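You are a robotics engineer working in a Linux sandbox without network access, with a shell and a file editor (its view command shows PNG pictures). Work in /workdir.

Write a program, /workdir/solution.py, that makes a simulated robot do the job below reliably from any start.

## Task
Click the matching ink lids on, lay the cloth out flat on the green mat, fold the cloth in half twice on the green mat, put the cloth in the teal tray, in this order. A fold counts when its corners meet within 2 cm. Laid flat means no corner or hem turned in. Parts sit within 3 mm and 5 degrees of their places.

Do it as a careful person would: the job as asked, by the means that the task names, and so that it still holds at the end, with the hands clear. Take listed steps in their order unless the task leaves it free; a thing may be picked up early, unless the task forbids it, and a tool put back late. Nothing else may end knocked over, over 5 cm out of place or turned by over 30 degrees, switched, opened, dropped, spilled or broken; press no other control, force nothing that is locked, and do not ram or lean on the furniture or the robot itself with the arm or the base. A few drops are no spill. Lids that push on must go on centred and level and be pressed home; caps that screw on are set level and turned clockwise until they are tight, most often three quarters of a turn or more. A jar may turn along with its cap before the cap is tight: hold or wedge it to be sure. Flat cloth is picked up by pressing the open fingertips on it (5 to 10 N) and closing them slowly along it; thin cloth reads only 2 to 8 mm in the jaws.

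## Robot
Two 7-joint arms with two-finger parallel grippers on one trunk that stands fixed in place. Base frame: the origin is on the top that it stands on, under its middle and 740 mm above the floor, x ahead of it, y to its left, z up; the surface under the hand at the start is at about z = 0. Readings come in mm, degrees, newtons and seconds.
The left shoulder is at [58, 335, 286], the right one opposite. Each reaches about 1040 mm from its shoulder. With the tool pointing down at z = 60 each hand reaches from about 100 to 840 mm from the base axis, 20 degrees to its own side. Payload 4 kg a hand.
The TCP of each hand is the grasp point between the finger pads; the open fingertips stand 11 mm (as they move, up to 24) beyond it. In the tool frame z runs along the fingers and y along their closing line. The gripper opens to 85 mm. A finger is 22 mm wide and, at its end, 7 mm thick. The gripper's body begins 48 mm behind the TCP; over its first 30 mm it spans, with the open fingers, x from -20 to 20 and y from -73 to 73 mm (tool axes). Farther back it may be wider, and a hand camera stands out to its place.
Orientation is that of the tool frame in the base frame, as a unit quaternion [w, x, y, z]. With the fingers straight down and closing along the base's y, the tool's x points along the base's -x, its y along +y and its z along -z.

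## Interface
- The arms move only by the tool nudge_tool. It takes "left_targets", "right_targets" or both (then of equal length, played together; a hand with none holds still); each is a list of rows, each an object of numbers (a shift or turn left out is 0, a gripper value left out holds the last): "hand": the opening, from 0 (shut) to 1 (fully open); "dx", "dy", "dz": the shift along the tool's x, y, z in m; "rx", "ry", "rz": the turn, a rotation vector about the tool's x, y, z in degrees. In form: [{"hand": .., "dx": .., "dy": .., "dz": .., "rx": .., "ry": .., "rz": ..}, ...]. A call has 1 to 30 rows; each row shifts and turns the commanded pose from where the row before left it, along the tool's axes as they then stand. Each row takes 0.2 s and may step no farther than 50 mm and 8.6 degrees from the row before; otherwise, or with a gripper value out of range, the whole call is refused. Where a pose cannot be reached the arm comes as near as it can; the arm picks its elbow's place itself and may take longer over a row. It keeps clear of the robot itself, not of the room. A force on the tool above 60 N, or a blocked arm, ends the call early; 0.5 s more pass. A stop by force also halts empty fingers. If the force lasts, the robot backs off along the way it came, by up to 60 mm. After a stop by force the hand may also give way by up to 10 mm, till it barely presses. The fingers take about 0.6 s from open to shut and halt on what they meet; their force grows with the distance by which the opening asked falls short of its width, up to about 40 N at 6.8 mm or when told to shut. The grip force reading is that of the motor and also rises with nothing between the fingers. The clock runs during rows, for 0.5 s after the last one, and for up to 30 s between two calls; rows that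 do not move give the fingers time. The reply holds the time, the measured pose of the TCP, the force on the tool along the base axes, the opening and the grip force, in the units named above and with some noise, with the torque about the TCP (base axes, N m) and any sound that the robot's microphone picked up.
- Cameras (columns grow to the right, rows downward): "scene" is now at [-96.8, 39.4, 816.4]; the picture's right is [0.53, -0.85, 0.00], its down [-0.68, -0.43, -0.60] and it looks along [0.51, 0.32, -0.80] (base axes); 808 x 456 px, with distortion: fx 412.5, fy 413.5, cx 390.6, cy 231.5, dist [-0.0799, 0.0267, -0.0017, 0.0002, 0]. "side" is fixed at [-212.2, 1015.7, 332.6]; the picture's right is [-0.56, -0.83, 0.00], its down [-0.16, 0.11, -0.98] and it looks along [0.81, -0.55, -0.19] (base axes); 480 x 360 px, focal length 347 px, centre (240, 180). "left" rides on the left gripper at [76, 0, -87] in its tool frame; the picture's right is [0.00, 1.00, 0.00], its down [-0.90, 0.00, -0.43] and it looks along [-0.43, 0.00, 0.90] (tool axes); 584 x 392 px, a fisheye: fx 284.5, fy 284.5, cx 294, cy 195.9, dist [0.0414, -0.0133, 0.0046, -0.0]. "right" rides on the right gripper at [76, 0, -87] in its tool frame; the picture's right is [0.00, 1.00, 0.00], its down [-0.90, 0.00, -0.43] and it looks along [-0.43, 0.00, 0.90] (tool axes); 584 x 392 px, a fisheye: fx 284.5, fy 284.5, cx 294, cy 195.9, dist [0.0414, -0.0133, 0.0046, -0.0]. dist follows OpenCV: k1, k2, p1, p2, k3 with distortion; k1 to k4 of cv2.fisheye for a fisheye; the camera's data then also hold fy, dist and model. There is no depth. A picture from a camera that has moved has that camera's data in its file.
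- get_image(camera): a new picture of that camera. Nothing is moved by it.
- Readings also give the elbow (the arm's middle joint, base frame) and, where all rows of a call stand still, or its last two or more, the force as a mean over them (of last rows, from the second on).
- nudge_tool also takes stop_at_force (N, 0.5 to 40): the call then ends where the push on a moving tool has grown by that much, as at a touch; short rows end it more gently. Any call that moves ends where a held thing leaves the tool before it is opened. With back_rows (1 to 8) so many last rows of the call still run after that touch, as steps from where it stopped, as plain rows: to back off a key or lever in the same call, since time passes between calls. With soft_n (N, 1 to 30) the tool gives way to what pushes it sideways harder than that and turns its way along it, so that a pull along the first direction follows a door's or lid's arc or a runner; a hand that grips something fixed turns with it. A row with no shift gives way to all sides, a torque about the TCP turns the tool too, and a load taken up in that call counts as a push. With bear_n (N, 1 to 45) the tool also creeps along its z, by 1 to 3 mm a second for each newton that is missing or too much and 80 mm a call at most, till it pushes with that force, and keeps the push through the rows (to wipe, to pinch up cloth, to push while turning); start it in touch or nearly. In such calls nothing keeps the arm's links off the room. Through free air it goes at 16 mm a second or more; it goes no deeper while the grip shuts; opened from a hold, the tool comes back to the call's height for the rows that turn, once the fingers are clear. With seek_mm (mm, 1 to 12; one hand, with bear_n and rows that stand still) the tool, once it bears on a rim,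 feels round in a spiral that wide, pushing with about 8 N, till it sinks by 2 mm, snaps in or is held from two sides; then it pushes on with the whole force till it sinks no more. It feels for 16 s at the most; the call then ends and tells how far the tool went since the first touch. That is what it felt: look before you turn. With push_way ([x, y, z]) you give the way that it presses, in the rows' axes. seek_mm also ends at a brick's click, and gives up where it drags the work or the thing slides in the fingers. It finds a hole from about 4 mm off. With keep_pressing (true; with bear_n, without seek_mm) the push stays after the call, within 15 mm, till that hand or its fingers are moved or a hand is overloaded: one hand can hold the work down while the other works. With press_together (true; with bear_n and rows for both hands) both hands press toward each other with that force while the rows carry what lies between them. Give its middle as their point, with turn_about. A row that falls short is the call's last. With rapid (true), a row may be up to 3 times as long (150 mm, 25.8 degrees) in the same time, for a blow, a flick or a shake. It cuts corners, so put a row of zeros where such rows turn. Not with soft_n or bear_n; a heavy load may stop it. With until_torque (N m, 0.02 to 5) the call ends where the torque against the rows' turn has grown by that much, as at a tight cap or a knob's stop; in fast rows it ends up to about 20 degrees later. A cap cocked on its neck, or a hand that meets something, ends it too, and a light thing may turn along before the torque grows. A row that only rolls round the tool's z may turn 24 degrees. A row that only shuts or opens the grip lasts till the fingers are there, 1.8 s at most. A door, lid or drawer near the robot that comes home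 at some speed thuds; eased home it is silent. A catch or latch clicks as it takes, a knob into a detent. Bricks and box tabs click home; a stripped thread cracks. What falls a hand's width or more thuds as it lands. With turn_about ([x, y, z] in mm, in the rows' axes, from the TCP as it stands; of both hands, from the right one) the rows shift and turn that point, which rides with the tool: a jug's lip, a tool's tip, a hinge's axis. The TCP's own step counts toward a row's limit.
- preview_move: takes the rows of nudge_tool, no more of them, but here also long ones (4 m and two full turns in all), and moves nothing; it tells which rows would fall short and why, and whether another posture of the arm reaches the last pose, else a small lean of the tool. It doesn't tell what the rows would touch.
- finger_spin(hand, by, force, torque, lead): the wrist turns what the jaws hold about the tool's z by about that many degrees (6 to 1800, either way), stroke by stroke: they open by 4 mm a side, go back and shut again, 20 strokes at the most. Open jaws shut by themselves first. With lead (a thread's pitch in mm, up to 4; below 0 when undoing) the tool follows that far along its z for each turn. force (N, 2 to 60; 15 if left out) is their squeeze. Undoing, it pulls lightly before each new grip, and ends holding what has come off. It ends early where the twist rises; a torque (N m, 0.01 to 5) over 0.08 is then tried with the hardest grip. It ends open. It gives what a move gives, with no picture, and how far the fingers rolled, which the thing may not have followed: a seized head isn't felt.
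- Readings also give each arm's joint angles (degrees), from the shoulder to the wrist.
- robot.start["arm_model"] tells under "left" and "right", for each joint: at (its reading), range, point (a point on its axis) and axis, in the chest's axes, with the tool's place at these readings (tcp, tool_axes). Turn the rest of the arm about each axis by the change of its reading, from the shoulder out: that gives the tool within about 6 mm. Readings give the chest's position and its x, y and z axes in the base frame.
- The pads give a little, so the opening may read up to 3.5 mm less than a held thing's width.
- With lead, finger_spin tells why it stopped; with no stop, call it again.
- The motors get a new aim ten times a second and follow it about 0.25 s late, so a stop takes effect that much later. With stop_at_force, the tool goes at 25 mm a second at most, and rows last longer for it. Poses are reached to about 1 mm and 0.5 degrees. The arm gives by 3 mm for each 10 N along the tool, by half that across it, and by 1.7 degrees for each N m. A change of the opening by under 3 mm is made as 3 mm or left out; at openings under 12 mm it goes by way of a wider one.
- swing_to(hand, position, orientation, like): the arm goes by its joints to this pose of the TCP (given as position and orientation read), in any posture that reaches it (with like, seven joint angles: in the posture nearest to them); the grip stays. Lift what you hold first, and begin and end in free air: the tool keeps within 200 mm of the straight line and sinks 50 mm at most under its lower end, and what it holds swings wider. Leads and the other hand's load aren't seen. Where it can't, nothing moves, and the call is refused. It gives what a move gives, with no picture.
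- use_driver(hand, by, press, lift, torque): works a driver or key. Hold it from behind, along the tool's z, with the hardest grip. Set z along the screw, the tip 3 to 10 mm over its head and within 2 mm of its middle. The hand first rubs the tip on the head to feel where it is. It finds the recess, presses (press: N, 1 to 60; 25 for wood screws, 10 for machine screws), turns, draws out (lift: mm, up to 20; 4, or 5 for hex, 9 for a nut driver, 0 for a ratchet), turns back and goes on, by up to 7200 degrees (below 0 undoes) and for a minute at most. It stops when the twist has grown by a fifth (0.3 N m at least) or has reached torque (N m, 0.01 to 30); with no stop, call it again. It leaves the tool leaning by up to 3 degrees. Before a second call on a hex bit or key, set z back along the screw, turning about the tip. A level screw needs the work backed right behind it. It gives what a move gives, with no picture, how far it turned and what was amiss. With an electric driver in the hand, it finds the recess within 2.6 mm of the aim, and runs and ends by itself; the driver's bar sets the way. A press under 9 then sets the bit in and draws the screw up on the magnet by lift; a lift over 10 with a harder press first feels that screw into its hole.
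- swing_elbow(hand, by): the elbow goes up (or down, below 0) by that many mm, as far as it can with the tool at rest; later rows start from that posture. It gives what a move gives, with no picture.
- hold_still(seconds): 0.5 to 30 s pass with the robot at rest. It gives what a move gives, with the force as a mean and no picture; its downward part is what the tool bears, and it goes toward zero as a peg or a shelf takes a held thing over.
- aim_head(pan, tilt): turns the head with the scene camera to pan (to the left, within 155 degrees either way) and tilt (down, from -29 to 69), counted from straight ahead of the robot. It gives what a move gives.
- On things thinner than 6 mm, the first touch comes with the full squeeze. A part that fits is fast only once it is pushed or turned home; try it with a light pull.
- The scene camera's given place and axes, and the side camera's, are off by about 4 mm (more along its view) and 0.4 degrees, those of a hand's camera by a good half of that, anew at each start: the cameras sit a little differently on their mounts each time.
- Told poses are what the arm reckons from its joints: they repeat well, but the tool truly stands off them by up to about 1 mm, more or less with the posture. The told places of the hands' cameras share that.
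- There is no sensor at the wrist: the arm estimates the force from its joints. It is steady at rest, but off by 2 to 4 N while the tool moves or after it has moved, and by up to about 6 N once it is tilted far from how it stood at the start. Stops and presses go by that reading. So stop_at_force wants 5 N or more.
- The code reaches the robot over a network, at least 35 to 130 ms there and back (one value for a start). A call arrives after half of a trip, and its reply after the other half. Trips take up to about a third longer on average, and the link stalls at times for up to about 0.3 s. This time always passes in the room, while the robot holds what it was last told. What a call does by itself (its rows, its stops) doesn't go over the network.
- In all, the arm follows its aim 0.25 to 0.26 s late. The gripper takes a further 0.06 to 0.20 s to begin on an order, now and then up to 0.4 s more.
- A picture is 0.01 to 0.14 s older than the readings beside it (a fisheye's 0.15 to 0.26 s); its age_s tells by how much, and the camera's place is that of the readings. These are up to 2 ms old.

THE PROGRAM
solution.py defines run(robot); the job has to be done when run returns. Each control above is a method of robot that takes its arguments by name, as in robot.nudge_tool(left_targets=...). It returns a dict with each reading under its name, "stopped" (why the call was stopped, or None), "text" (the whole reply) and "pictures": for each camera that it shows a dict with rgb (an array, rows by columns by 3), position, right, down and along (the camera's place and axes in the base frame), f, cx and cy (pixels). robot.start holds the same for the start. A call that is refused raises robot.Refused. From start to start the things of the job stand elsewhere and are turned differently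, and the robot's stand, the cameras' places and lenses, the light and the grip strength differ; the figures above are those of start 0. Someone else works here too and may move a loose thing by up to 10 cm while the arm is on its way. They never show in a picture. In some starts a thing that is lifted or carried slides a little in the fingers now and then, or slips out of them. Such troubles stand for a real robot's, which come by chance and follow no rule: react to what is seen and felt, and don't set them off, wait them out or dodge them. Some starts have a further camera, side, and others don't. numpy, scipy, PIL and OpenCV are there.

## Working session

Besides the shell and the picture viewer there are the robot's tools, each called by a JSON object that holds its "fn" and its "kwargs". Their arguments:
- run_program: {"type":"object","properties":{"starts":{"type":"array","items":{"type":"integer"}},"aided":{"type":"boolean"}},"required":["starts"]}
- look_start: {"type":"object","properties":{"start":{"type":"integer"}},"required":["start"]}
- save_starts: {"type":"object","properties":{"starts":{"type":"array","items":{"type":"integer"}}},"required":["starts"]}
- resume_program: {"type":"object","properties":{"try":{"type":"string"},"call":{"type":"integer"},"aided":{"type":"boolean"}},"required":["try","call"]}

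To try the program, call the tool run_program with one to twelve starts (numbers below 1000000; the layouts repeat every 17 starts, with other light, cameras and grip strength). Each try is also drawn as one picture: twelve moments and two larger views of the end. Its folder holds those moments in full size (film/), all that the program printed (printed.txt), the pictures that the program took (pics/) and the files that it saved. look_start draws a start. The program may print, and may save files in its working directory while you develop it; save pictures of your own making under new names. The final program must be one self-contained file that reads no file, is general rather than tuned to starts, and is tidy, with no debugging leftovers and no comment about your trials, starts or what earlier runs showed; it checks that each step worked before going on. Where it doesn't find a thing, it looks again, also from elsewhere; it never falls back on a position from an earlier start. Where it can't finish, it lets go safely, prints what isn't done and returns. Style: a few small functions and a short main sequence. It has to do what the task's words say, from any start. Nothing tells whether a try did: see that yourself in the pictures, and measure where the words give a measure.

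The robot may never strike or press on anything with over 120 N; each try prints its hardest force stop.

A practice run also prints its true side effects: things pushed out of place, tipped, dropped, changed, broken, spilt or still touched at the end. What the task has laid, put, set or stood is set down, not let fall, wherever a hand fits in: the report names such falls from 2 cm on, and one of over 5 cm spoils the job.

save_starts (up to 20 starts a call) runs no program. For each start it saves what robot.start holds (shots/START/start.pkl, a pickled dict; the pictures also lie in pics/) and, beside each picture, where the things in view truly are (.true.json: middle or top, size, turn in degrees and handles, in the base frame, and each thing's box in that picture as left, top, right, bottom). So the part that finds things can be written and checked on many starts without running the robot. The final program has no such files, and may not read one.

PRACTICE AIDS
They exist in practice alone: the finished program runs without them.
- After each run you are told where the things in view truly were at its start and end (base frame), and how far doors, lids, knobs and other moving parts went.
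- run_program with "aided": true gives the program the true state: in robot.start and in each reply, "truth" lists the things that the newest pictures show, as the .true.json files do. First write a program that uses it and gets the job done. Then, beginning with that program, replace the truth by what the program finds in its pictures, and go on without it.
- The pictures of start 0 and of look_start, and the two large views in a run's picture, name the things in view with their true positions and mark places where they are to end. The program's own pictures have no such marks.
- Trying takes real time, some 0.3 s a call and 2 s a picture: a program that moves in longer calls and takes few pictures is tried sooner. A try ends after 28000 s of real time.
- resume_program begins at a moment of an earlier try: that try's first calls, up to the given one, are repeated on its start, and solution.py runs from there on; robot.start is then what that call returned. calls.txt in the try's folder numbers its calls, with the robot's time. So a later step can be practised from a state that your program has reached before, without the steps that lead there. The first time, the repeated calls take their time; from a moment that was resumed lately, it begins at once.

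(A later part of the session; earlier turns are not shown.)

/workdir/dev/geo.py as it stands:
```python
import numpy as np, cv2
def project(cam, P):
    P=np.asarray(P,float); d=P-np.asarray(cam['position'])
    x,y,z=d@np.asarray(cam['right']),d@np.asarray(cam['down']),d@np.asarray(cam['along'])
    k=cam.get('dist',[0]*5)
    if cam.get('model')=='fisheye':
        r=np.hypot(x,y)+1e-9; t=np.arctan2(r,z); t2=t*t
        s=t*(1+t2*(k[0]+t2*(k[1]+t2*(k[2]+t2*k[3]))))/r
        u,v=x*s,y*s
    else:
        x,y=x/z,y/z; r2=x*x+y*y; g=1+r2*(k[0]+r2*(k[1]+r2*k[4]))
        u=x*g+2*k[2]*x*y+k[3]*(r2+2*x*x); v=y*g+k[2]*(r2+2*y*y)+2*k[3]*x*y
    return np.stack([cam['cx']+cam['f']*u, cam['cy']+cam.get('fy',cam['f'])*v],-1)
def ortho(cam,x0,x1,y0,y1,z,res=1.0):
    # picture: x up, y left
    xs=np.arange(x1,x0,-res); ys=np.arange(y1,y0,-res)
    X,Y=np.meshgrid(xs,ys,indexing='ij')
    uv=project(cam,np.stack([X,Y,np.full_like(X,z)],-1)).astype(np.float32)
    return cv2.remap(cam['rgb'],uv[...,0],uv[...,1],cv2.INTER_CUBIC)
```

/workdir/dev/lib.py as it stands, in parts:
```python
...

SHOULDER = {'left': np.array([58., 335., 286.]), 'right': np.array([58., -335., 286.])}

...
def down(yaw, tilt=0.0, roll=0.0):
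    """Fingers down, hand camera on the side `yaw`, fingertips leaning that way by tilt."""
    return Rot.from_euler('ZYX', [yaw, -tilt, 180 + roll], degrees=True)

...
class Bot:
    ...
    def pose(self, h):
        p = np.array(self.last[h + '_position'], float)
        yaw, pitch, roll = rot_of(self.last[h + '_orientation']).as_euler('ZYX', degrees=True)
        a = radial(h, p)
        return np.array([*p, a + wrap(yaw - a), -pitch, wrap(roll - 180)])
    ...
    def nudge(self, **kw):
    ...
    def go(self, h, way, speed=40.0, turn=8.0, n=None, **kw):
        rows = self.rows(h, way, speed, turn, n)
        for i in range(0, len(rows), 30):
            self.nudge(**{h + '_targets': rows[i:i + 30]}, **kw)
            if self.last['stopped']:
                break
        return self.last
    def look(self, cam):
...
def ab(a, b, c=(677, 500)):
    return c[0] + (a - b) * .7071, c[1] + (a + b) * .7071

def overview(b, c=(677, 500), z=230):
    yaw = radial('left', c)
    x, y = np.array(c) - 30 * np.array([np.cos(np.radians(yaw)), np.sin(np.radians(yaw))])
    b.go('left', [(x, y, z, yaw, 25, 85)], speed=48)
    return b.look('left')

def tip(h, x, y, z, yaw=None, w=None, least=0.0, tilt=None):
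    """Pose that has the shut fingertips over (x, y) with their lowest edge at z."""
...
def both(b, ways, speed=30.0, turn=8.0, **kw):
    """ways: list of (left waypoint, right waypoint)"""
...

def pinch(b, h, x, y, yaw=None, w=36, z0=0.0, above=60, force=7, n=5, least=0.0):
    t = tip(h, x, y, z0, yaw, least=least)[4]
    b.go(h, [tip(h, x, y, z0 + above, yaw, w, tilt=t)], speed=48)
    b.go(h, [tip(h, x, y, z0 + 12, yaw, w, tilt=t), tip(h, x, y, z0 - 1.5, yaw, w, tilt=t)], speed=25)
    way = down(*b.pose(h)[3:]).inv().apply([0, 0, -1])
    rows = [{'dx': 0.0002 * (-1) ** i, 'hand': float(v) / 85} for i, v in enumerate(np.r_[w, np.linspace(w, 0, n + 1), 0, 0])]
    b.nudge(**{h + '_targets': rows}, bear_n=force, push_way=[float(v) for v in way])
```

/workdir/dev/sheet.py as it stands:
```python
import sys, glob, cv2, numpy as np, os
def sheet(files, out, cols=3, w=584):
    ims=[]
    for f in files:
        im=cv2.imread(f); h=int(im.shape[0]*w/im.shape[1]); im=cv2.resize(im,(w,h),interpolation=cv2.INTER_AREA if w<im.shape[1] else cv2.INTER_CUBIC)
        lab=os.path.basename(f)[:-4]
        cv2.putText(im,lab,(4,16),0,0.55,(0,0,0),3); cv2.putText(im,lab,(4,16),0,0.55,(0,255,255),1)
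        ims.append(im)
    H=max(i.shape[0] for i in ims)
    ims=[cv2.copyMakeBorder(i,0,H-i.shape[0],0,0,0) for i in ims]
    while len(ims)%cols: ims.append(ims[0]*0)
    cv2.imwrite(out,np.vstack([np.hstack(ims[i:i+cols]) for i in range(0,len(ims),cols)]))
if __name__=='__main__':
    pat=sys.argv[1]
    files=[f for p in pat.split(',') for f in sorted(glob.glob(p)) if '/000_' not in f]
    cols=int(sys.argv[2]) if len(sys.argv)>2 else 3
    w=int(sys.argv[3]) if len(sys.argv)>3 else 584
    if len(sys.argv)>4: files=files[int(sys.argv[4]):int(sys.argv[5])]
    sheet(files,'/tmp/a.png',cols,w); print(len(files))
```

View /tmp/b.png

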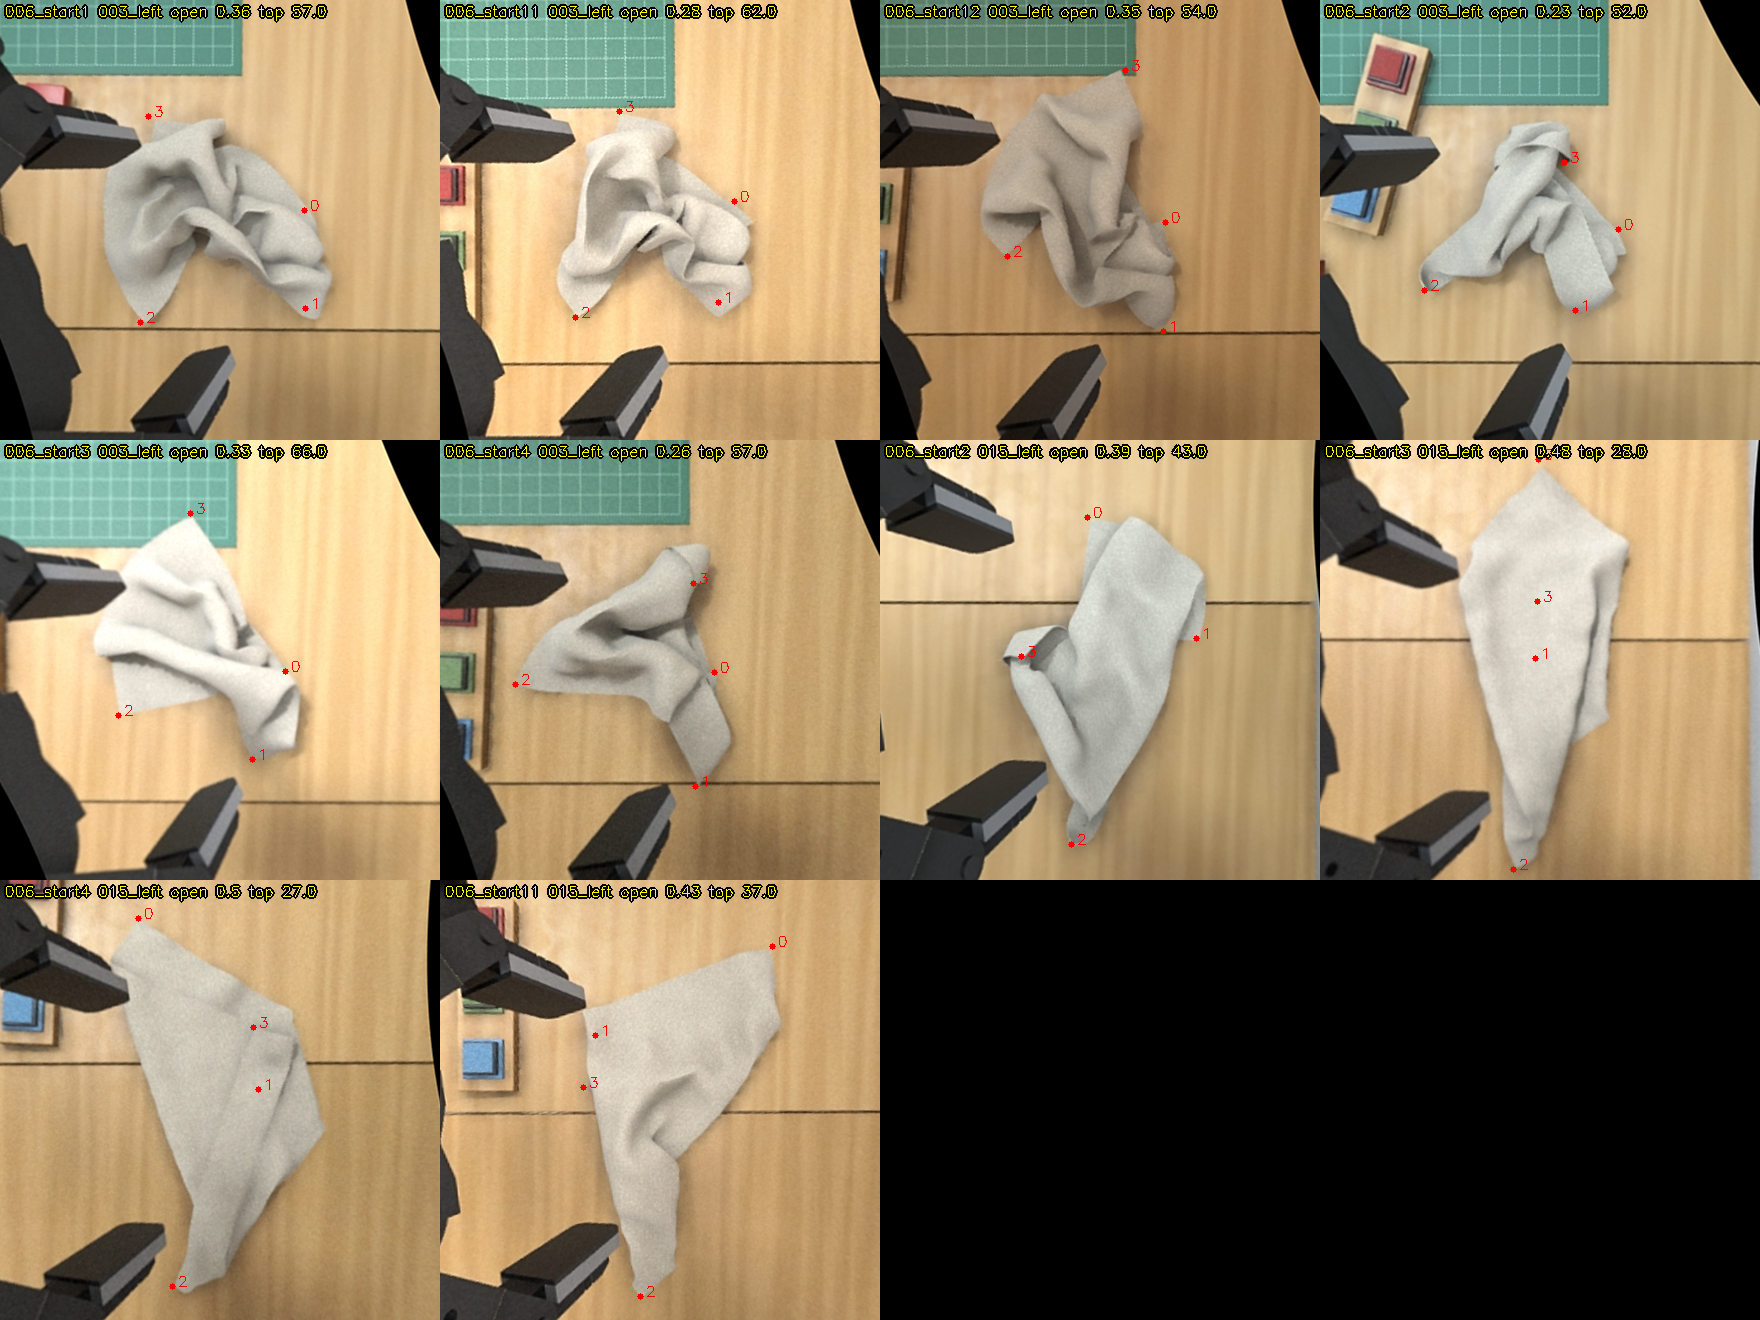

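View /tmp/a.png

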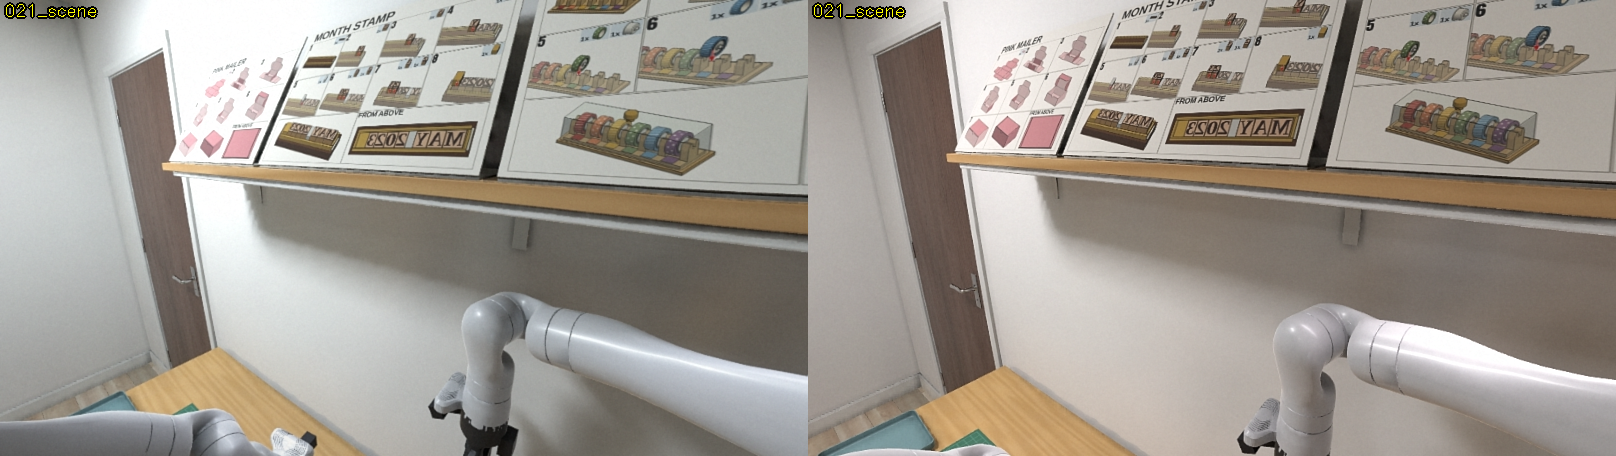

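```bash
cd /workdir; python3 - <<'EOF'
s=open('dev/lib.py').read()
s=s.replace("SHOULDER = {","""_log = open('log.txt', 'w')
def print(*a, **k):
    _log.write(' '.join(map(str, a)) + '\\n'); _log.flush()

SHOULDER = {""",1)
s=s[:s.index('def pinch(')]
s+='''
def pinch(b, h, x, y, yaw=None, w=50, z0=0.0, above=60, force=7, step=8, least=0.0, mode='bear'):
    t = tip(h, x, y, z0, yaw, least=least)[4]
    b.go(h, [tip(h, x, y, z0 + above, yaw, w, tilt=t)], speed=48)
    b.go(h, [tip(h, x, y, z0 + 12, yaw, w, tilt=t), tip(h, x, y, z0 - 2.5, yaw, w, tilt=t)], speed=25)
    way = down(*b.pose(h)[3:]).inv().apply([0, 0, -1])
    ws = np.r_[np.arange(w - step, 13, -step), 0, 0, 0]
    rows = [{'dx': 0.0002 * (-1) ** i, 'hand': float(v) / 85} for i, v in enumerate(ws)]
    print('pinch', h, mode, 'w', w, 'step', step, 'force', force)
    if mode == 'bear':
        b.nudge(**{h + '_targets': rows}, bear_n=force, push_way=[float(v) for v in way])
    else:
        b.nudge(**{h + '_targets': rows})
    return b.last[h + '_grip_width']
'''
open('dev/lib.py','w').write(s)
EOF
cat > dev/e2.py <<'EOF'
def run(robot):
    b = Bot(robot)
    rng = np.random.default_rng(int(abs(robot.start['left_position'][0] * 1000 + robot.start['pictures']['scene']['f'] * 10)))
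    L, R = 'left', 'right'
    th = {t['name']: t for t in robot.start['truth']}
    c = np.array(th['cloth']['centre']); k = np.array(th['cloth']['own_corners'])
    M = th['green mat']['top'][:2]
    A = lambda a, bb: ab(a, bb, M)
    unit = lambda v: v / np.linalg.norm(v)
    mode = rng.choice(['bear', 'pos']); w = int(rng.choice([40, 55])); step = int(rng.choice([5, 12]))
    print('PARAM', mode, w, step)
    q3 = k[3][:2] + 32 * unit((c - k[3])[:2]); q2 = k[2][:2] + 30 * np.array([1, 0])
    both(b, [(tip(L, 560, 400, 150, 45), tip(R, 400, 100, 150, 45))], speed=48)
    pinch(b, L, *q3, 45, w=w, mode=mode, step=step, z0=1)
    pinch(b, R, *q2, 45, w=w, mode=mode, step=step)
    b.look('left'); b.look('right')
    both(b, [(tip(L, *q3, 100, 45), tip(R, *q2, 100, 45)), (tip(L, *A(-60, -120), 340, 45), tip(R, *A(-260, -120), 340, 45))], speed=40)
    both(b, [(tip(L, *A(0, -120), 340, 45), tip(R, *A(-300, -120), 340, 45))], speed=5, stop_at_force=6)
    D = np.linalg.norm((b.pose(L)[:3] + 24 * down(*b.pose(L)[3:]).apply([0, 0, 1])) - (b.pose(R)[:3] + 24 * down(*b.pose(R)[3:]).apply([0, 0, 1])))
    print('span', D)
    b.look('side')
    D -= 8
    def pair(bb, z, w=None, a=-150):
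        return (tip(L, *A(a + D, bb), z, 45, w), tip(R, *A(a, bb), z, 50, w))
    both(b, [pair(0, 340, a=-200), pair(170, 300)], speed=40)
    b.look('side')
    both(b, [pair(150, 230), pair(-70, 30), pair(-140, 8)], speed=30)
    b.look('side')
    both(b, [pair(-140, 2)])
    both(b, [pair(-140, 2, 25), pair(-140, 2.1, 50)])
    both(b, [pair(-140, 80, 50), (tip(L, *A(0, 0), 200, 30), tip(R, 400, 0, 250, 50))], speed=45)
    overview(b, M)
EOF
cat dev/lib.py dev/e2.py > solution.py
```

```text
(no output)
```

{"fn": "run_program", "kwargs": {"starts": [3,20,37,54,71,88], "aided": true}}

```text
start 3: the program ran to its end; ended at 50 s after 23 calls; force stops 0; side effects: none; picture: runs/007_start3/film.png
truly, at the start (base frame, mm): ink pad block middle [356.0, 371.0, 13.0], turned -134.0 degrees; red ink pad lid middle [211.0, 338.0, 8.0], turned -61.0 degrees; green ink pad lid middle [330.0, 474.0, 8.0], turned -105.0 degrees; blue ink pad lid middle [279.0, 420.0, 8.0], turned 149.0 degrees; cloth middle [541.0, 203.0, 19.0], its own corners [[579.0, 148.0, 1.0], [493.0, 109.0, 1.0], [429.0, 236.0, 1.0], [623.0, 327.0, 4.0]], 33% lying open; green mat top [641.0, 535.0, 2.0], turned -135.0 degrees; cloth tray top [822.0, 819.0, 4.0], turned -135.0 degrees
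truly, at the end (base frame, mm): ink pad block middle [356.0, 371.0, 13.0], turned -134.0 degrees; red ink pad lid middle [211.0, 338.0, 8.0], turned -61.0 degrees; green ink pad lid middle [330.0, 474.0, 8.0], turned -105.0 degrees; blue ink pad lid middle [279.0, 420.0, 8.0], turned 149.0 degrees; cloth middle [530.0, 446.0, 15.0], its own corners [[447.0, 446.0, 11.0], [536.0, 555.0, 3.0], [616.0, 334.0, 33.0], [532.0, 537.0, 3.0]], 35% lying open; green mat top [641.0, 535.0, 2.0], turned -135.0 degrees; cloth tray top [822.0, 819.0, 4.0], turned -135.0 degrees; teal tray middle [822.0, 819.0, 13.0], turned -135.0 degrees

start 20: the program ran to its end; ended at 37 s after 21 calls; force stops 1, the hardest at 60 N; side effects: none; picture: runs/007_start20/film.png
truly, at the start (base frame, mm): ink pad block middle [356.0, 371.0, 13.0], turned -134.0 degrees; red ink pad lid middle [211.0, 338.0, 8.0], turned -61.0 degrees; green ink pad lid middle [330.0, 474.0, 8.0], turned -105.0 degrees; blue ink pad lid middle [279.0, 420.0, 8.0], turned 149.0 degrees; cloth middle [541.0, 203.0, 19.0], its own corners [[579.0, 148.0, 1.0], [493.0, 109.0, 1.0], [429.0, 236.0, 1.0], [623.0, 327.0, 4.0]], 33% lying open; green mat top [641.0, 535.0, 2.0], turned -135.0 degrees; cloth tray top [822.0, 819.0, 4.0], turned -135.0 degrees
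truly, at the end (base frame, mm): ink pad block middle [356.0, 371.0, 13.0], turned -134.0 degrees; red ink pad lid middle [211.0, 338.0, 8.0], turned -61.0 degrees; green ink pad lid middle [330.0, 474.0, 8.0], turned -105.0 degrees; blue ink pad lid middle [279.0, 420.0, 8.0], turned 149.0 degrees; cloth middle [642.0, 484.0, 6.0], its own corners [[653.0, 676.0, 3.0], [440.0, 500.0, 3.0], [627.0, 334.0, 5.0], [797.0, 510.0, 31.0]], 79% lying open; green mat top [641.0, 535.0, 2.0], turned -135.0 degrees; cloth tray top [822.0, 819.0, 4.0], turned -135.0 degrees; teal tray middle [822.0, 819.0, 13.0], turned -135.0 degrees

start 37: the program ran to its end; ended at 52 s after 23 calls; force stops 0; side effects: none; picture: runs/007_start37/film.png
truly, at the start (base frame, mm): ink pad block middle [356.0, 371.0, 13.0], turned -134.0 degrees; red ink pad lid middle [211.0, 338.0, 8.0], turned -61.0 degrees; green ink pad lid middle [330.0, 474.0, 8.0], turned -105.0 degrees; blue ink pad lid middle [279.0, 420.0, 8.0], turned 149.0 degrees; cloth middle [541.0, 203.0, 19.0], its own corners [[579.0, 148.0, 1.0], [493.0, 109.0, 1.0], [429.0, 236.0, 1.0], [623.0, 327.0, 4.0]], 33% lying open; green mat top [641.0, 535.0, 2.0], turned -135.0 degrees; cloth tray top [822.0, 819.0, 4.0], turned -135.0 degrees
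truly, at the end (base frame, mm): ink pad block middle [356.0, 371.0, 13.0], turned -134.0 degrees; red ink pad lid middle [211.0, 338.0, 8.0], turned -61.0 degrees; green ink pad lid middle [330.0, 474.0, 8.0], turned -105.0 degrees; blue ink pad lid middle [279.0, 420.0, 8.0], turned 149.0 degrees; cloth middle [529.0, 429.0, 13.0], its own corners [[459.0, 470.0, 5.0], [494.0, 521.0, 16.0], [598.0, 331.0, 25.0], [531.0, 521.0, 20.0]], 40% lying open; green mat top [641.0, 535.0, 2.0], turned -135.0 degrees; cloth tray top [822.0, 819.0, 4.0], turned -135.0 degrees; teal tray middle [822.0, 819.0, 13.0], turned -135.0 degrees

start 54: the program ran to its end; ended at 39 s after 21 calls; force stops 0; side effects: none; picture: runs/007_start54/film.png
truly, at the start (base frame, mm): ink pad block middle [356.0, 371.0, 13.0], turned -134.0 degrees; red ink pad lid middle [211.0, 338.0, 8.0], turned -61.0 degrees; green ink pad lid middle [330.0, 474.0, 8.0], turned -105.0 degrees; blue ink pad lid middle [279.0, 420.0, 8.0], turned 149.0 degrees; cloth middle [541.0, 203.0, 19.0], its own corners [[579.0, 148.0, 1.0], [493.0, 109.0, 1.0], [429.0, 236.0, 1.0], [623.0, 327.0, 4.0]], 33% lying open; green mat top [641.0, 535.0, 2.0], turned -135.0 degrees; cloth tray top [822.0, 819.0, 4.0], turned -135.0 degrees
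truly, at the end (base frame, mm): ink pad block middle [356.0, 371.0, 13.0], turned -134.0 degrees; red ink pad lid middle [211.0, 338.0, 8.0], turned -61.0 degrees; green ink pad lid middle [330.0, 474.0, 8.0], turned -105.0 degrees; blue ink pad lid middle [279.0, 420.0, 8.0], turned 149.0 degrees; cloth middle [526.0, 441.0, 14.0], its own corners [[486.0, 501.0, 3.0], [509.0, 546.0, 3.0], [603.0, 336.0, 5.0], [577.0, 505.0, 3.0]], 35% lying open; green mat top [641.0, 535.0, 2.0], turned -135.0 degrees; cloth tray top [822.0, 819.0, 4.0], turned -135.0 degrees; teal tray middle [822.0, 819.0, 13.0], turned -135.0 degrees

start 71: the program ran to its end; ended at 36 s after 21 calls; force stops 0; side effects: none; picture: runs/007_start71/film.png
truly, at the start (base frame, mm): ink pad block middle [356.0, 371.0, 13.0], turned -134.0 degrees; red ink pad lid middle [211.0, 338.0, 8.0], turned -61.0 degrees; green ink pad lid middle [330.0, 474.0, 8.0], turned -105.0 degrees; blue ink pad lid middle [279.0, 420.0, 8.0], turned 149.0 degrees; cloth middle [541.0, 203.0, 19.0], its own corners [[579.0, 148.0, 1.0], [493.0, 109.0, 1.0], [429.0, 236.0, 1.0], [623.0, 327.0, 4.0]], 33% lying open; green mat top [641.0, 535.0, 2.0], turned -135.0 degrees; cloth tray top [822.0, 819.0, 4.0], turned -135.0 degrees
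truly, at the end (base frame, mm): ink pad block middle [356.0, 371.0, 13.0], turned -134.0 degrees; red ink pad lid middle [211.0, 338.0, 8.0], turned -61.0 degrees; green ink pad lid middle [330.0, 474.0, 8.0], turned -105.0 degrees; blue ink pad lid middle [279.0, 420.0, 8.0], turned 149.0 degrees; cloth middle [532.0, 444.0, 13.0], its own corners [[464.0, 468.0, 6.0], [501.0, 543.0, 7.0], [599.0, 335.0, 10.0], [582.0, 561.0, 3.0]], 43% lying open; green mat top [641.0, 535.0, 2.0], turned -135.0 degrees; cloth tray top [822.0, 819.0, 4.0], turned -135.0 degrees; teal tray middle [822.0, 819.0, 13.0], turned -135.0 degrees

start 88: the program ran to its end; ended at 38 s after 21 calls; force stops 0; side effects: none; picture: runs/007_start88/film.png
truly, at the start (base frame, mm): ink pad block middle [356.0, 371.0, 13.0], turned -134.0 degrees; red ink pad lid middle [211.0, 338.0, 8.0], turned -61.0 degrees; green ink pad lid middle [330.0, 474.0, 8.0], turned -105.0 degrees; blue ink pad lid middle [279.0, 420.0, 8.0], turned 149.0 degrees; cloth middle [541.0, 203.0, 19.0], its own corners [[579.0, 148.0, 1.0], [493.0, 109.0, 1.0], [429.0, 236.0, 1.0], [623.0, 327.0, 4.0]], 33% lying open; green mat top [641.0, 535.0, 2.0], turned -135.0 degrees; cloth tray top [822.0, 819.0, 4.0], turned -135.0 degrees
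truly, at the end (base frame, mm): ink pad block middle [356.0, 371.0, 13.0], turned -134.0 degrees; red ink pad lid middle [211.0, 338.0, 8.0], turned -61.0 degrees; green ink pad lid middle [330.0, 474.0, 8.0], turned -105.0 degrees; blue ink pad lid middle [279.0, 420.0, 8.0], turned 149.0 degrees; cloth middle [645.0, 488.0, 6.0], its own corners [[659.0, 681.0, 3.0], [446.0, 506.0, 3.0], [628.0, 330.0, 4.0], [788.0, 524.0, 3.0]], 79% lying open; green mat top [641.0, 535.0, 2.0], turned -135.0 degrees; cloth tray top [822.0, 819.0, 4.0], turned -135.0 degrees; teal tray middle [822.0, 819.0, 13.0], turned -135.0 degrees
```

```bash
cd /workdir; for d in runs/007_*; do echo $d; grep -A1 -E 'PARAM|pinch' $d/log.txt | grep -v '^--' | sed -E 's/ j=.*//' | grep -v '^\[1\]' | grep -v ^pinch; grep span $d/log.txt; tail -1 $d/log.txt; done; python3 dev/top.py "$(for d in runs/007_*; do ls $d/look*left.pkl | tail -1; done | paste -sd,)" 3 1.0
```

```text
runs/007_start20
PARAM pos 55 5
[4] t=10.2 real=10.1 l n=11 p=[606.2, 301.2, 27.6, 45.0, 0.3, -0.5] F=[-1.8, 1.5, 9.7] w=2.4 gf=38.6
[7] t=17.6 real=16.8 r n=11 p=[459.3, 237.3, 25.7, 45.1, 0.2, 0.2] F=[-1.7, -0.3, 8.0] w=2.4 gf=38.5
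span 225.0621872914718
[21] picture left real=2.0 [[653.0, 676.0, 3.0], [440.0, 500.0, 3.0], [627.0, 334.0, 5.0], [797.0, 510.0, 31.0]] 0.79 31.0
runs/007_start3
PARAM bear 40 12
[4] t=9.5 real=7.3 l n=5 p=[606.9, 300.8, 27.4, 45.0, 0.3, -0.4] F=[-0.3, 0.7, 7.6] w=0.0 gf=17.8
[7] t=19.0 real=24.6 r n=5 p=[459.7, 237.5, 25.8, 45.2, 0.6, 0.1] F=[2.7, 1.1, 5.9] w=6.8 gf=3.7
span 300.8165315889043
[23] picture left real=1.3 [[447.0, 446.0, 11.0], [536.0, 555.0, 3.0], [616.0, 334.0, 33.0], [532.0, 537.0, 3.0]] 0.35 41.0
runs/007_start37
PARAM pos 40 12
[4] t=14.3 real=22.0 l n=5 p=[607.9, 301.5, 27.3, 45.2, 0.1, -0.1] F=[-1.8, -0.4, 7.6] w=0.0 gf=16.3
[7] t=19.6 real=10.0 r n=5 p=[460.4, 237.0, 26.0, 45.1, 0.6, 0.2] F=[1.5, -0.8, 6.4] w=2.4 gf=34.8
span 300.07465998679817
[23] picture left real=1.3 [[459.0, 470.0, 5.0], [494.0, 521.0, 16.0], [598.0, 331.0, 25.0], [531.0, 521.0, 20.0]] 0.4 48.0
runs/007_start54
PARAM bear 40 12
[4] t=9.8 real=7.7 l n=5 p=[607.1, 301.9, 27.5, 45.2, 0.5, 0.0] F=[1.4, 2.7, 7.4] w=1.2 gf=26.5
[7] t=19.7 real=24.5 r n=5 p=[460.3, 236.6, 26.7, 45.3, 0.6, 0.2] F=[0.5, 0.4, 7.1] w=6.1 gf=5.7
span 238.7843181666647
[21] picture left real=1.4 [[486.0, 501.0, 3.0], [509.0, 546.0, 3.0], [603.0, 336.0, 5.0], [577.0, 505.0, 3.0]] 0.35 40.0
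runs/007_start71
PARAM bear 40 5
[4] t=9.8 real=9.7 l n=8 p=[607.3, 301.0, 27.4, 44.8, 0.1, -0.3] F=[0.3, 1.0, 7.2] w=0.0 gf=22.4
[7] t=16.2 real=11.6 r n=8 p=[459.9, 236.7, 26.0, 44.9, 0.1, 0.1] F=[0.4, -2.6, 6.4] w=2.5 gf=28.0
span 301.14199847431524
[21] picture left real=1.4 [[464.0, 468.0, 6.0], [501.0, 543.0, 7.0], [599.0, 335.0, 10.0], [582.0, 561.0, 3.0]] 0.43 35.0
runs/007_start88
PARAM bear 55 5
[4] t=10.4 real=11.1 l n=11 p=[606.7, 301.1, 27.6, 45.3, 0.4, -0.0] F=[-1.5, -0.7, 7.5] w=2.5 gf=42.0
[7] t=19.3 real=18.0 r n=11 p=[460.1, 237.1, 26.0, 45.2, 0.1, 0.1] F=[1.1, 0.5, 6.0] w=2.5 gf=43.4
span 229.37915568722562
[21] picture left real=1.4 [[659.0, 681.0, 3.0], [446.0, 506.0, 3.0], [628.0, 330.0, 4.0], [788.0, 524.0, 3.0]] 0.79 27.0
```

View /tmp/a.png

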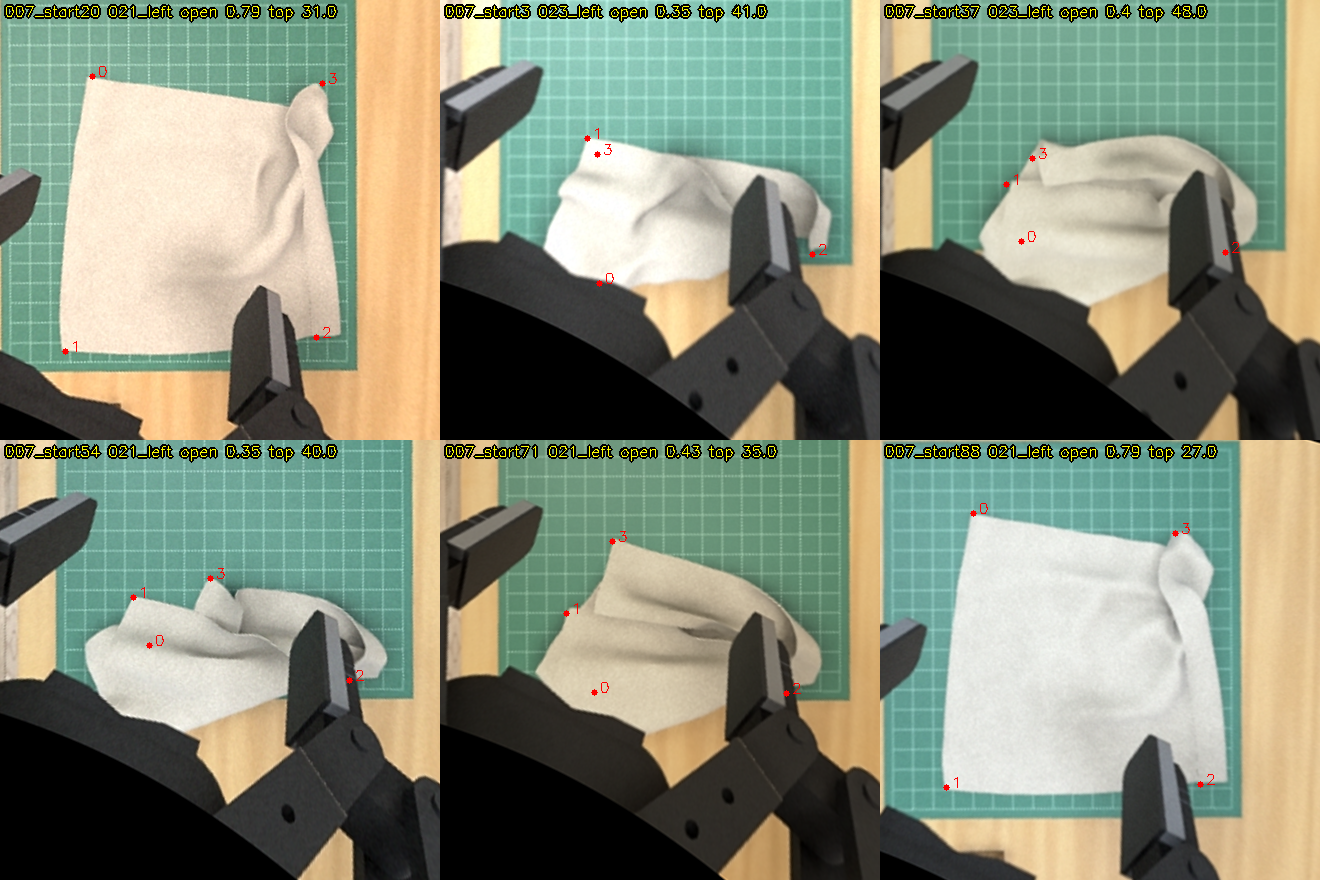

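```bash
cd /workdir; tail -13 runs/007_start20/log.txt | sed -E 's/ j=\[[^]]*\]//g' | cut -c1-420; python3 dev/sheet.py "runs/007_start88/pics/*.png,runs/007_start3/pics/0[01]*_[lr]*.png" 4 440
```

```text
[10] t=20.7 real=12.0 l n=10 p=[681.0, 406.0, 359.9, 45.3, 6.6, 0.1] F=[-0.5, 0.7, -0.8] w=2.4 gf=38.7 r n=10 p=[533.7, 258.1, 361.7, 45.1, 28.1, -0.2] F=[-0.5, -1.0, 0.3] w=2.4 gf=38.3 stop=None []
[11] t=22.4 real=6.3 l n=12 p=[691.9, 414.1, 361.2, 45.0, 9.8, -0.1] F=[-1.6, -1.2, -0.7] w=2.4 gf=39.0 r n=12 p=[527.3, 251.3, 362.9, 45.1, 26.1, 0.2] F=[1.9, 1.1, 0.1] w=2.4 gf=38.5 stop=stopped in row 5 (right hand): the force on the tool changed by as much as was asked; the commanded pose now lies on the row's line, as far along as the tool got ["stopped in row 5 (right hand): the force on the tool changed by as 
span 225.0621872914718
[12] picture side real=1.4 [[722.0, 415.0, 92.0], [522.0, 300.0, 83.0], [528.0, 255.0, 326.0], [703.0, 425.0, 359.0]] 0.14 359.0
[13] t=25.2 real=9.6 l n=9 p=[566.0, 704.5, 326.1, 45.1, 1.2, 0.1] F=[0.0, -2.2, 0.2] w=2.4 gf=38.4 r n=9 p=[402.8, 533.0, 319.5, 50.3, 58.6, -0.4] F=[2.9, -2.1, -2.1] w=2.4 gf=38.9 stop=None []
[14] picture side real=2.0 [[598.0, 688.0, 58.0], [393.0, 582.0, 58.0], [414.0, 549.0, 289.0], [577.0, 715.0, 322.0]] 0.15 329.0
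[15] t=30.1 real=18.2 l n=16 p=[786.5, 481.5, 33.1, 45.1, 7.4, -0.1] F=[0.5, 0.0, 0.2] w=2.4 gf=38.3 r n=16 p=[624.9, 321.9, 36.7, 50.0, 30.5, 0.1] F=[-0.4, 0.7, 2.4] w=2.4 gf=38.7 stop=None []
[16] picture side real=1.2 [[653.0, 676.0, 3.0], [439.0, 501.0, 3.0], [623.0, 327.0, 2.0], [798.0, 494.0, 30.0]] 0.77 32.0
[17] t=31.1 real=4.6 l n=1 p=[786.9, 481.9, 30.3, 45.1, 7.1, 0.0] F=[0.8, -0.4, 4.0] w=2.4 gf=39.0 r n=1 p=[626.2, 322.7, 35.3, 50.2, 30.3, 0.0] F=[-1.6, -0.8, 9.4] w=2.4 gf=38.5 stop=None []
[18] t=32.1 real=3.9 l n=2 p=[785.9, 483.2, 28.9, 45.4, 6.4, -0.1] F=[1.1, -0.3, -0.8] w=50.3 gf=0.1 r n=2 p=[626.5, 320.4, 28.2, 49.7, 29.8, 0.0] F=[0.7, -2.1, 1.4] w=46.1 gf=0.1 stop=stopped in row 2 (right hand): the force on the tool passed its limit at 60 N (the readings are from after the stop); the commanded pose is now the measured one ['stops so far: 1, the hardest at 60 N', 'stopped in row 2 (right hand): t
[19] t=35.2 real=4.9 l n=12 p=[641.6, 533.4, 224.6, 30.0, 0.4, 0.0] F=[0.4, 0.5, -0.5] w=50.3 gf=0.0 r n=12 p=[399.6, -0.0, 274.3, 50.1, 0.2, -0.2] F=[-0.3, 0.7, 0.5] w=50.0 gf=0.1 stop=None ['stops so far: 1, the hardest at 60 N']
[20] t=36.7 real=1.6 l n=4 p=[612.7, 525.0, 230.1, 18.6, 25.0, 0.4] F=[0.9, 1.3, -0.8] w=85.2 gf=0.0 stop=None ['stops so far: 1, the hardest at 60 N']
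[21] picture left real=2.0 [[653.0, 676.0, 3.0], [440.0, 500.0, 3.0], [627.0, 334.0, 5.0], [797.0, 510.0, 31.0]] 0.79 31.0
8
```

View /tmp/a.png

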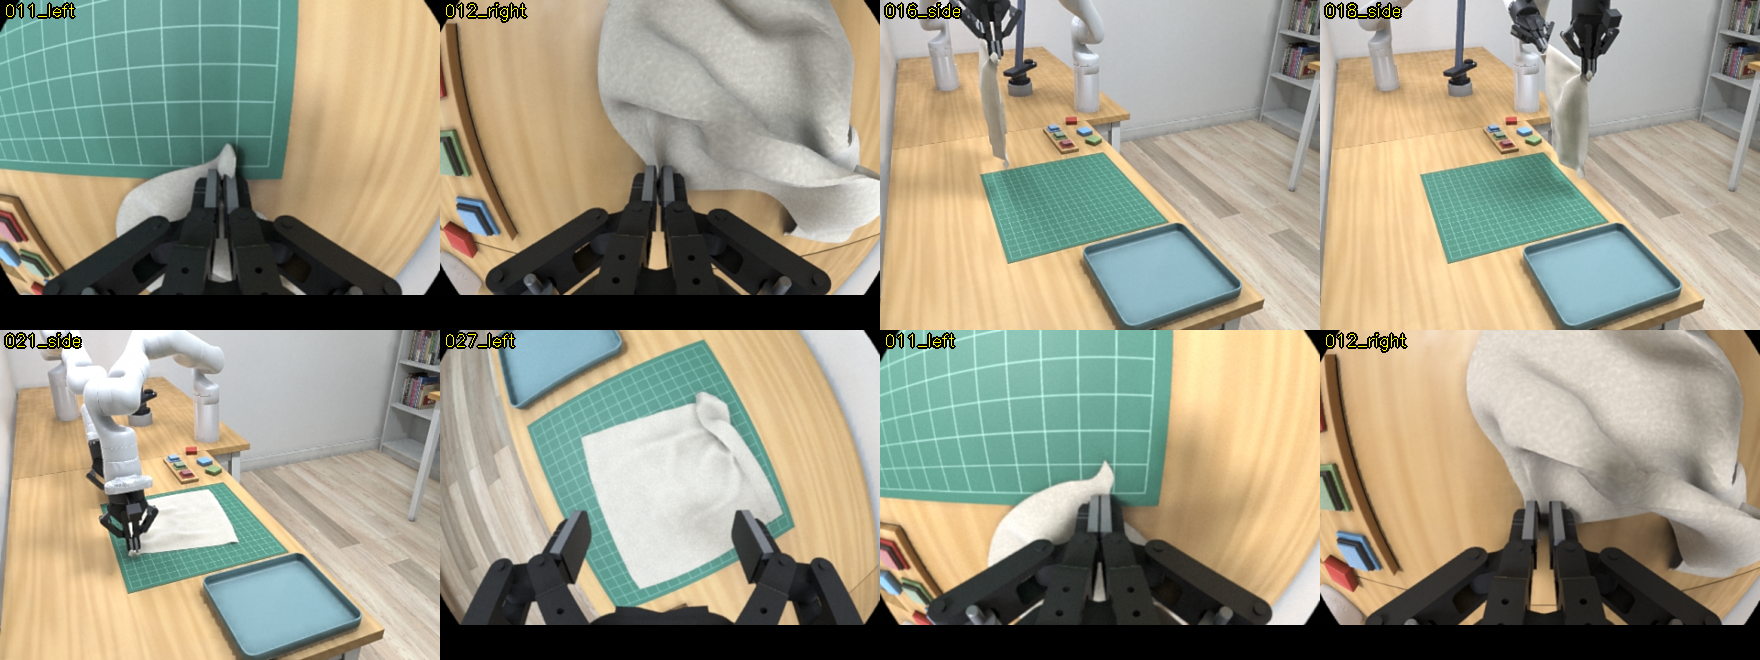

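```bash
cd /workdir; cat > dev/lib.py <<'EOF'
import time, pickle
import numpy as np, cv2
from scipy.spatial.transform import Rotation as Rot

_log = open('log.txt', 'w')
def print(*a, **k):
    _log.write(' '.join(map(str, a)) + '\n'); _log.flush()

L, R = 'left', 'right'
SHOULDER = {L: np.array([58., 335., 286.]), R: np.array([58., -335., 286.])}
unit = lambda v: np.asarray(v, float) / np.linalg.norm(v)
heading = lambda v: np.degrees(np.arctan2(v[1], v[0]))
way = lambda a: np.array([np.cos(np.radians(a)), np.sin(np.radians(a))])

def down(yaw, tilt=0.0, roll=0.0):
    return Rot.from_euler('ZYX', [yaw, -tilt, 180 + roll], degrees=True)

def wrap(a, period=360):
    return (a + period / 2) % period - period / 2

def radial(h, p):
    return heading(np.asarray(p[:2]) - SHOULDER[h][:2])

def tip(h, xy, z, yaw=None, w=None, least=0.0, tilt=None):
    """Pose that has the shut fingertips over xy with their lowest edge at z."""
    yaw = radial(h, xy) if yaw is None else yaw
    for t in np.arange(least, 91, 1.0) if tilt is None else [tilt]:
        ax = down(yaw, t).apply([0, 0, 1])
        p = np.array([*xy, z + 11 * abs(np.sin(np.radians(t)))]) - 24 * ax
        if np.linalg.norm(p - 310 * ax - SHOULDER[h]) < 718:
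            break
    return (*p, yaw, t, w)

def steps(a, b, k, w=None):
    out = []
    for i in range(k):
        u, v = a + (b - a) * i / k, a + (b - a) * (i + 1) / k
        Ri = down(*u[3:]).inv()
        d = Ri.apply((v - u)[:3]) / 1000
        rv = (Ri * down(*v[3:])).as_rotvec(degrees=True)
        row = dict(zip(('dx', 'dy', 'dz', 'rx', 'ry', 'rz'), map(float, [*d, *rv])))
        if w is not None:
            row['hand'] = float(w) / 85
        out.append(row)
    return out

class Bot:
    def __init__(self, robot):
        self.r = robot
        self.last = robot.start
        self.n = 0
        self.cmd = {h: self.pose(h) for h in SHOULDER}
        self.truth = {t['name']: t for t in robot.start.get('truth', [])}
        self.rng = np.random.default_rng(int(abs(robot.start['left_position'][0] * 1000 + robot.start['right_position'][2] * 10)))
    def pose(self, h):
        p = np.array(self.last[h + '_position'], float)
        q = self.last[h + '_orientation']
        yaw, pitch, roll = Rot.from_quat([q[1], q[2], q[3], q[0]]).as_euler('ZYX', degrees=True)
        a = radial(h, p)
        return np.array([*p, a + wrap(yaw - a), -pitch, wrap(roll - 180)])
    def tips(self, h):
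        p = self.pose(h)
        return p[:3] + 24 * down(*p[3:]).apply([0, 0, 1])
    def width(self, h):
        return self.last[h + '_grip_width']
    def nudge(self, **kw):
        t = time.time()
        self.last = r = self.r.nudge_tool(**kw)
        self.n += 1
        s = ''
        for h in (L, R):
            if h + '_targets' in kw:
                s += f" {h[0]} n={len(kw[h+'_targets'])} p={np.round(self.pose(h),1).tolist()} F={r[h+'_force']} w={r[h+'_grip_width']} gf={r[h+'_finger_force']}"
        extra = [l[:150] for l in r['text'].split('\n') if not l.startswith(('left', 'right', 'time_s', 'chest', 'head'))]
        print(f"[{self.n}] t={r['time_s']} real={time.time()-t:.0f}{s}", extra or '')
        return r
    def move(self, ways, speed=48.0, turn=8.0, **kw):
        """ways: list of {hand: (x, y, z, yaw, tilt, width)}"""
        rows = {h: [] for h in ways[0]}
        for step in ways:
            k, nxt = 1, {}
            for h, w in step.items():
                v = np.array([*w[:5], 0.0]); r = radial(h, v); v[3] = r + wrap(v[3] - r)
                d = v - self.cmd[h]; nxt[h] = v
                k = max(k, int(np.ceil(max(np.linalg.norm(d[:3]) / speed, np.linalg.norm(d[3:]) / turn))))
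            for h, w in step.items():
                rows[h] += steps(self.cmd[h], nxt[h], k, w[5] if len(w) > 5 else None)
                self.cmd[h] = nxt[h]
        for i in range(0, len(rows[h]), 30):
            self.nudge(**{h + '_targets': rows[h][i:i + 30] for h in rows}, **kw)
            if self.last['stopped']:
                break
        for h in rows:
            d = self.pose(h) - self.cmd[h]
            if self.last['stopped'] or (np.linalg.norm(self.last[h + '_force']) < 5 and np.abs(d).max() > 2.5):
                print('   resync', h, np.round(d, 1))
                self.cmd[h] = self.pose(h)
        return self.last
    def go(self, h, ways, **kw):
        return self.move([{h: w} for w in ways], **kw)
    def both(self, ways, **kw):
        return self.move([{L: a, R: b} for a, b in ways], **kw)
    def look(self, cam):
        r = self.r.get_image(camera=cam)
        self.n += 1
        self.truth.update({t['name']: t for t in r.get('truth', [])})
        c = self.truth.get('cloth', {})
        print(f"[{self.n}] picture {cam}", c.get('own_corners'), c.get('lies_open'), c.get('top_z'))
        pickle.dump((r['pictures'][cam], self.truth, {k: v for k, v in r.items() if k not in ('pictures', 'truth')}), open(f'look{self.n:03d}_{cam}.pkl', 'wb'))
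        return r['pictures'][cam]
    def corners(self):
        return np.array(self.truth['cloth']['own_corners'])[:, :2]

def overview(b, c, z=250, yaw=None):
    yaw = radial(L, c) if yaw is None else yaw
    x, y = np.array(c) - 95 * way(yaw)
    b.go(L, [(x, y, z, yaw, 20, 85)])
    return b.look(L)

def pinch(b, spots, w=55, z0=0.0, above=60, press=2.5, step=5):
    """spots: {hand: (xy, yaw)}"""
    t = {h: tip(h, xy, z0, yaw)[4] for h, (xy, yaw) in spots.items()}
    at = lambda z, w: {h: tip(h, xy, z, yaw, w, tilt=t[h]) for h, (xy, yaw) in spots.items()}
    b.move([at(z0 + above, w)])
    b.move([at(z0 + 12, w), at(z0 - press - sink(w), w)], speed=25)
    ws = np.r_[np.arange(w - step, 13, -step), 0, 0]
    b.move([at(z0 - press - sink(v), v) for v in ws])
    for h in spots:
        if b.last[h + '_finger_force'] < 12 and b.width(h) > 3:
            print('   LATCHED', h)
            b.nudge(**{h + '_targets': [{'hand': 0.0}]})
    return [b.width(h) for h in spots]

def sink(w):
    return 13 * (w / 85) ** 2.4
EOF
cat > dev/e2.py <<'EOF'
def run(robot):
    b = Bot(robot)
    k = b.corners()
    M = np.array(b.truth['green mat']['top'][:2])
    A = lambda a, bb: M + a * way(45) + bb * way(135)
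    y0 = float(b.rng.choice([-15, -5, 7])); w = int(b.rng.choice([50, 60])); press = float(b.rng.choice([0.5, 2]))
    zend = float(b.rng.choice([10, 30]))
    print('PARAM y0', y0, 'w', w, 'press', press, 'zend', zend)
    b.both([(tip(L, (560, 400), 150, 0), tip(R, (400, 100), 150, 45))])
    pinch(b, {L: (k[3] + 20 * way(175) + 25 * way(265), -5), R: (k[2] + 20 * way(50) + 25 * way(-40), 50)}, 55, 0, press=1)
    def pair(bb, z, w=None, a=-130, D=235):
        return (tip(L, A(a + D, bb), z, 45, w), tip(R, A(a, bb), z, 48, w))
    b.both([(tip(L, b.tips(L)[:2], 100, 10), tip(R, b.tips(R)[:2], 100, 45)), pair(-130, 330, a=-250), pair(-180, 320)], speed=40)
    b.both([pair(-170, 240), pair(50, 40), pair(120, 10)], speed=30)
    b.both([pair(120, 10, 55)])
    b.both([pair(120, 80, 55), (tip(L, A(0, 0), 200, 30), tip(R, (450, 100), 200, 50))])
    overview(b, M)
    k = b.corners()
    far, near = (k[0], k[1])
    e = unit(far - near); n = np.array([-e[1], e[0]]); inset = 17
    pl, pr = far - inset * e + (y0 + w / 2) * n, near + inset * e + (y0 + w / 2) * n
    b.both([(tip(L, pl, 100, heading(e)), tip(R, pr, 100, heading(e)))])
    print('GRIP', pinch(b, {L: (pl, heading(e)), R: (pr, heading(e))}, w, 2, press=press))
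    D = np.linalg.norm(pl - pr) + 2
    b.both([(tip(L, pl, 60, heading(e)), tip(R, pr, 60, heading(e))), pair(60, 320, D=D), pair(180, 310, D=D)], speed=40)
    b.look('side')
    b.both([pair(170, 240, D=D), pair(-50, 50, D=D), pair(-120, zend, D=D)], speed=30)
    b.both([pair(-120, 4, D=D), pair(-120, 4, 30, D=D), pair(-120, 3, 60, D=D)])
    b.both([pair(-120, 80, 55), (tip(L, A(0, 0), 200, 30), tip(R, (450, 100), 200, 50))])
    overview(b, M)
    k = b.corners()
    a, c = (k[2] + k[3]) / 2, (k[0] + k[1]) / 2
    n = unit(c - a); yaw = heading(n) + 90
    off = y0 + w / 2
    print('GRIP', pinch(b, {L: (a + off * n, yaw)}, w, 2, press=press))
    span = np.linalg.norm(c - a) - 2 * off
    H = float(b.rng.choice([60, 110])); print('PARAM H', H)
    b.go(L, [tip(L, a + (off + span * (1 - np.cos(t)) / 2) * n, 6 + H * np.sin(t), yaw) for t in np.linspace(0, np.pi, 16)[1:]])
    b.go(L, [tip(L, c - off * n, 6, yaw, 50)])
    b.go(L, [tip(L, c - off * n, 80, yaw, 50)])
    overview(b, M)
EOF
cat > dev/lastlooks.sh <<'EOF'
#!/bin/bash
# usage: lastlooks.sh RUN k  -> comma list of the k-th last left look of each start
for d in runs/$1_*; do ls $d/look*left.pkl | tail -$2 | head -1; done | paste -sd,
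EOF
chmod +x dev/lastlooks.sh; cat dev/lib.py dev/e2.py > solution.py
```

```text
(no output)
```

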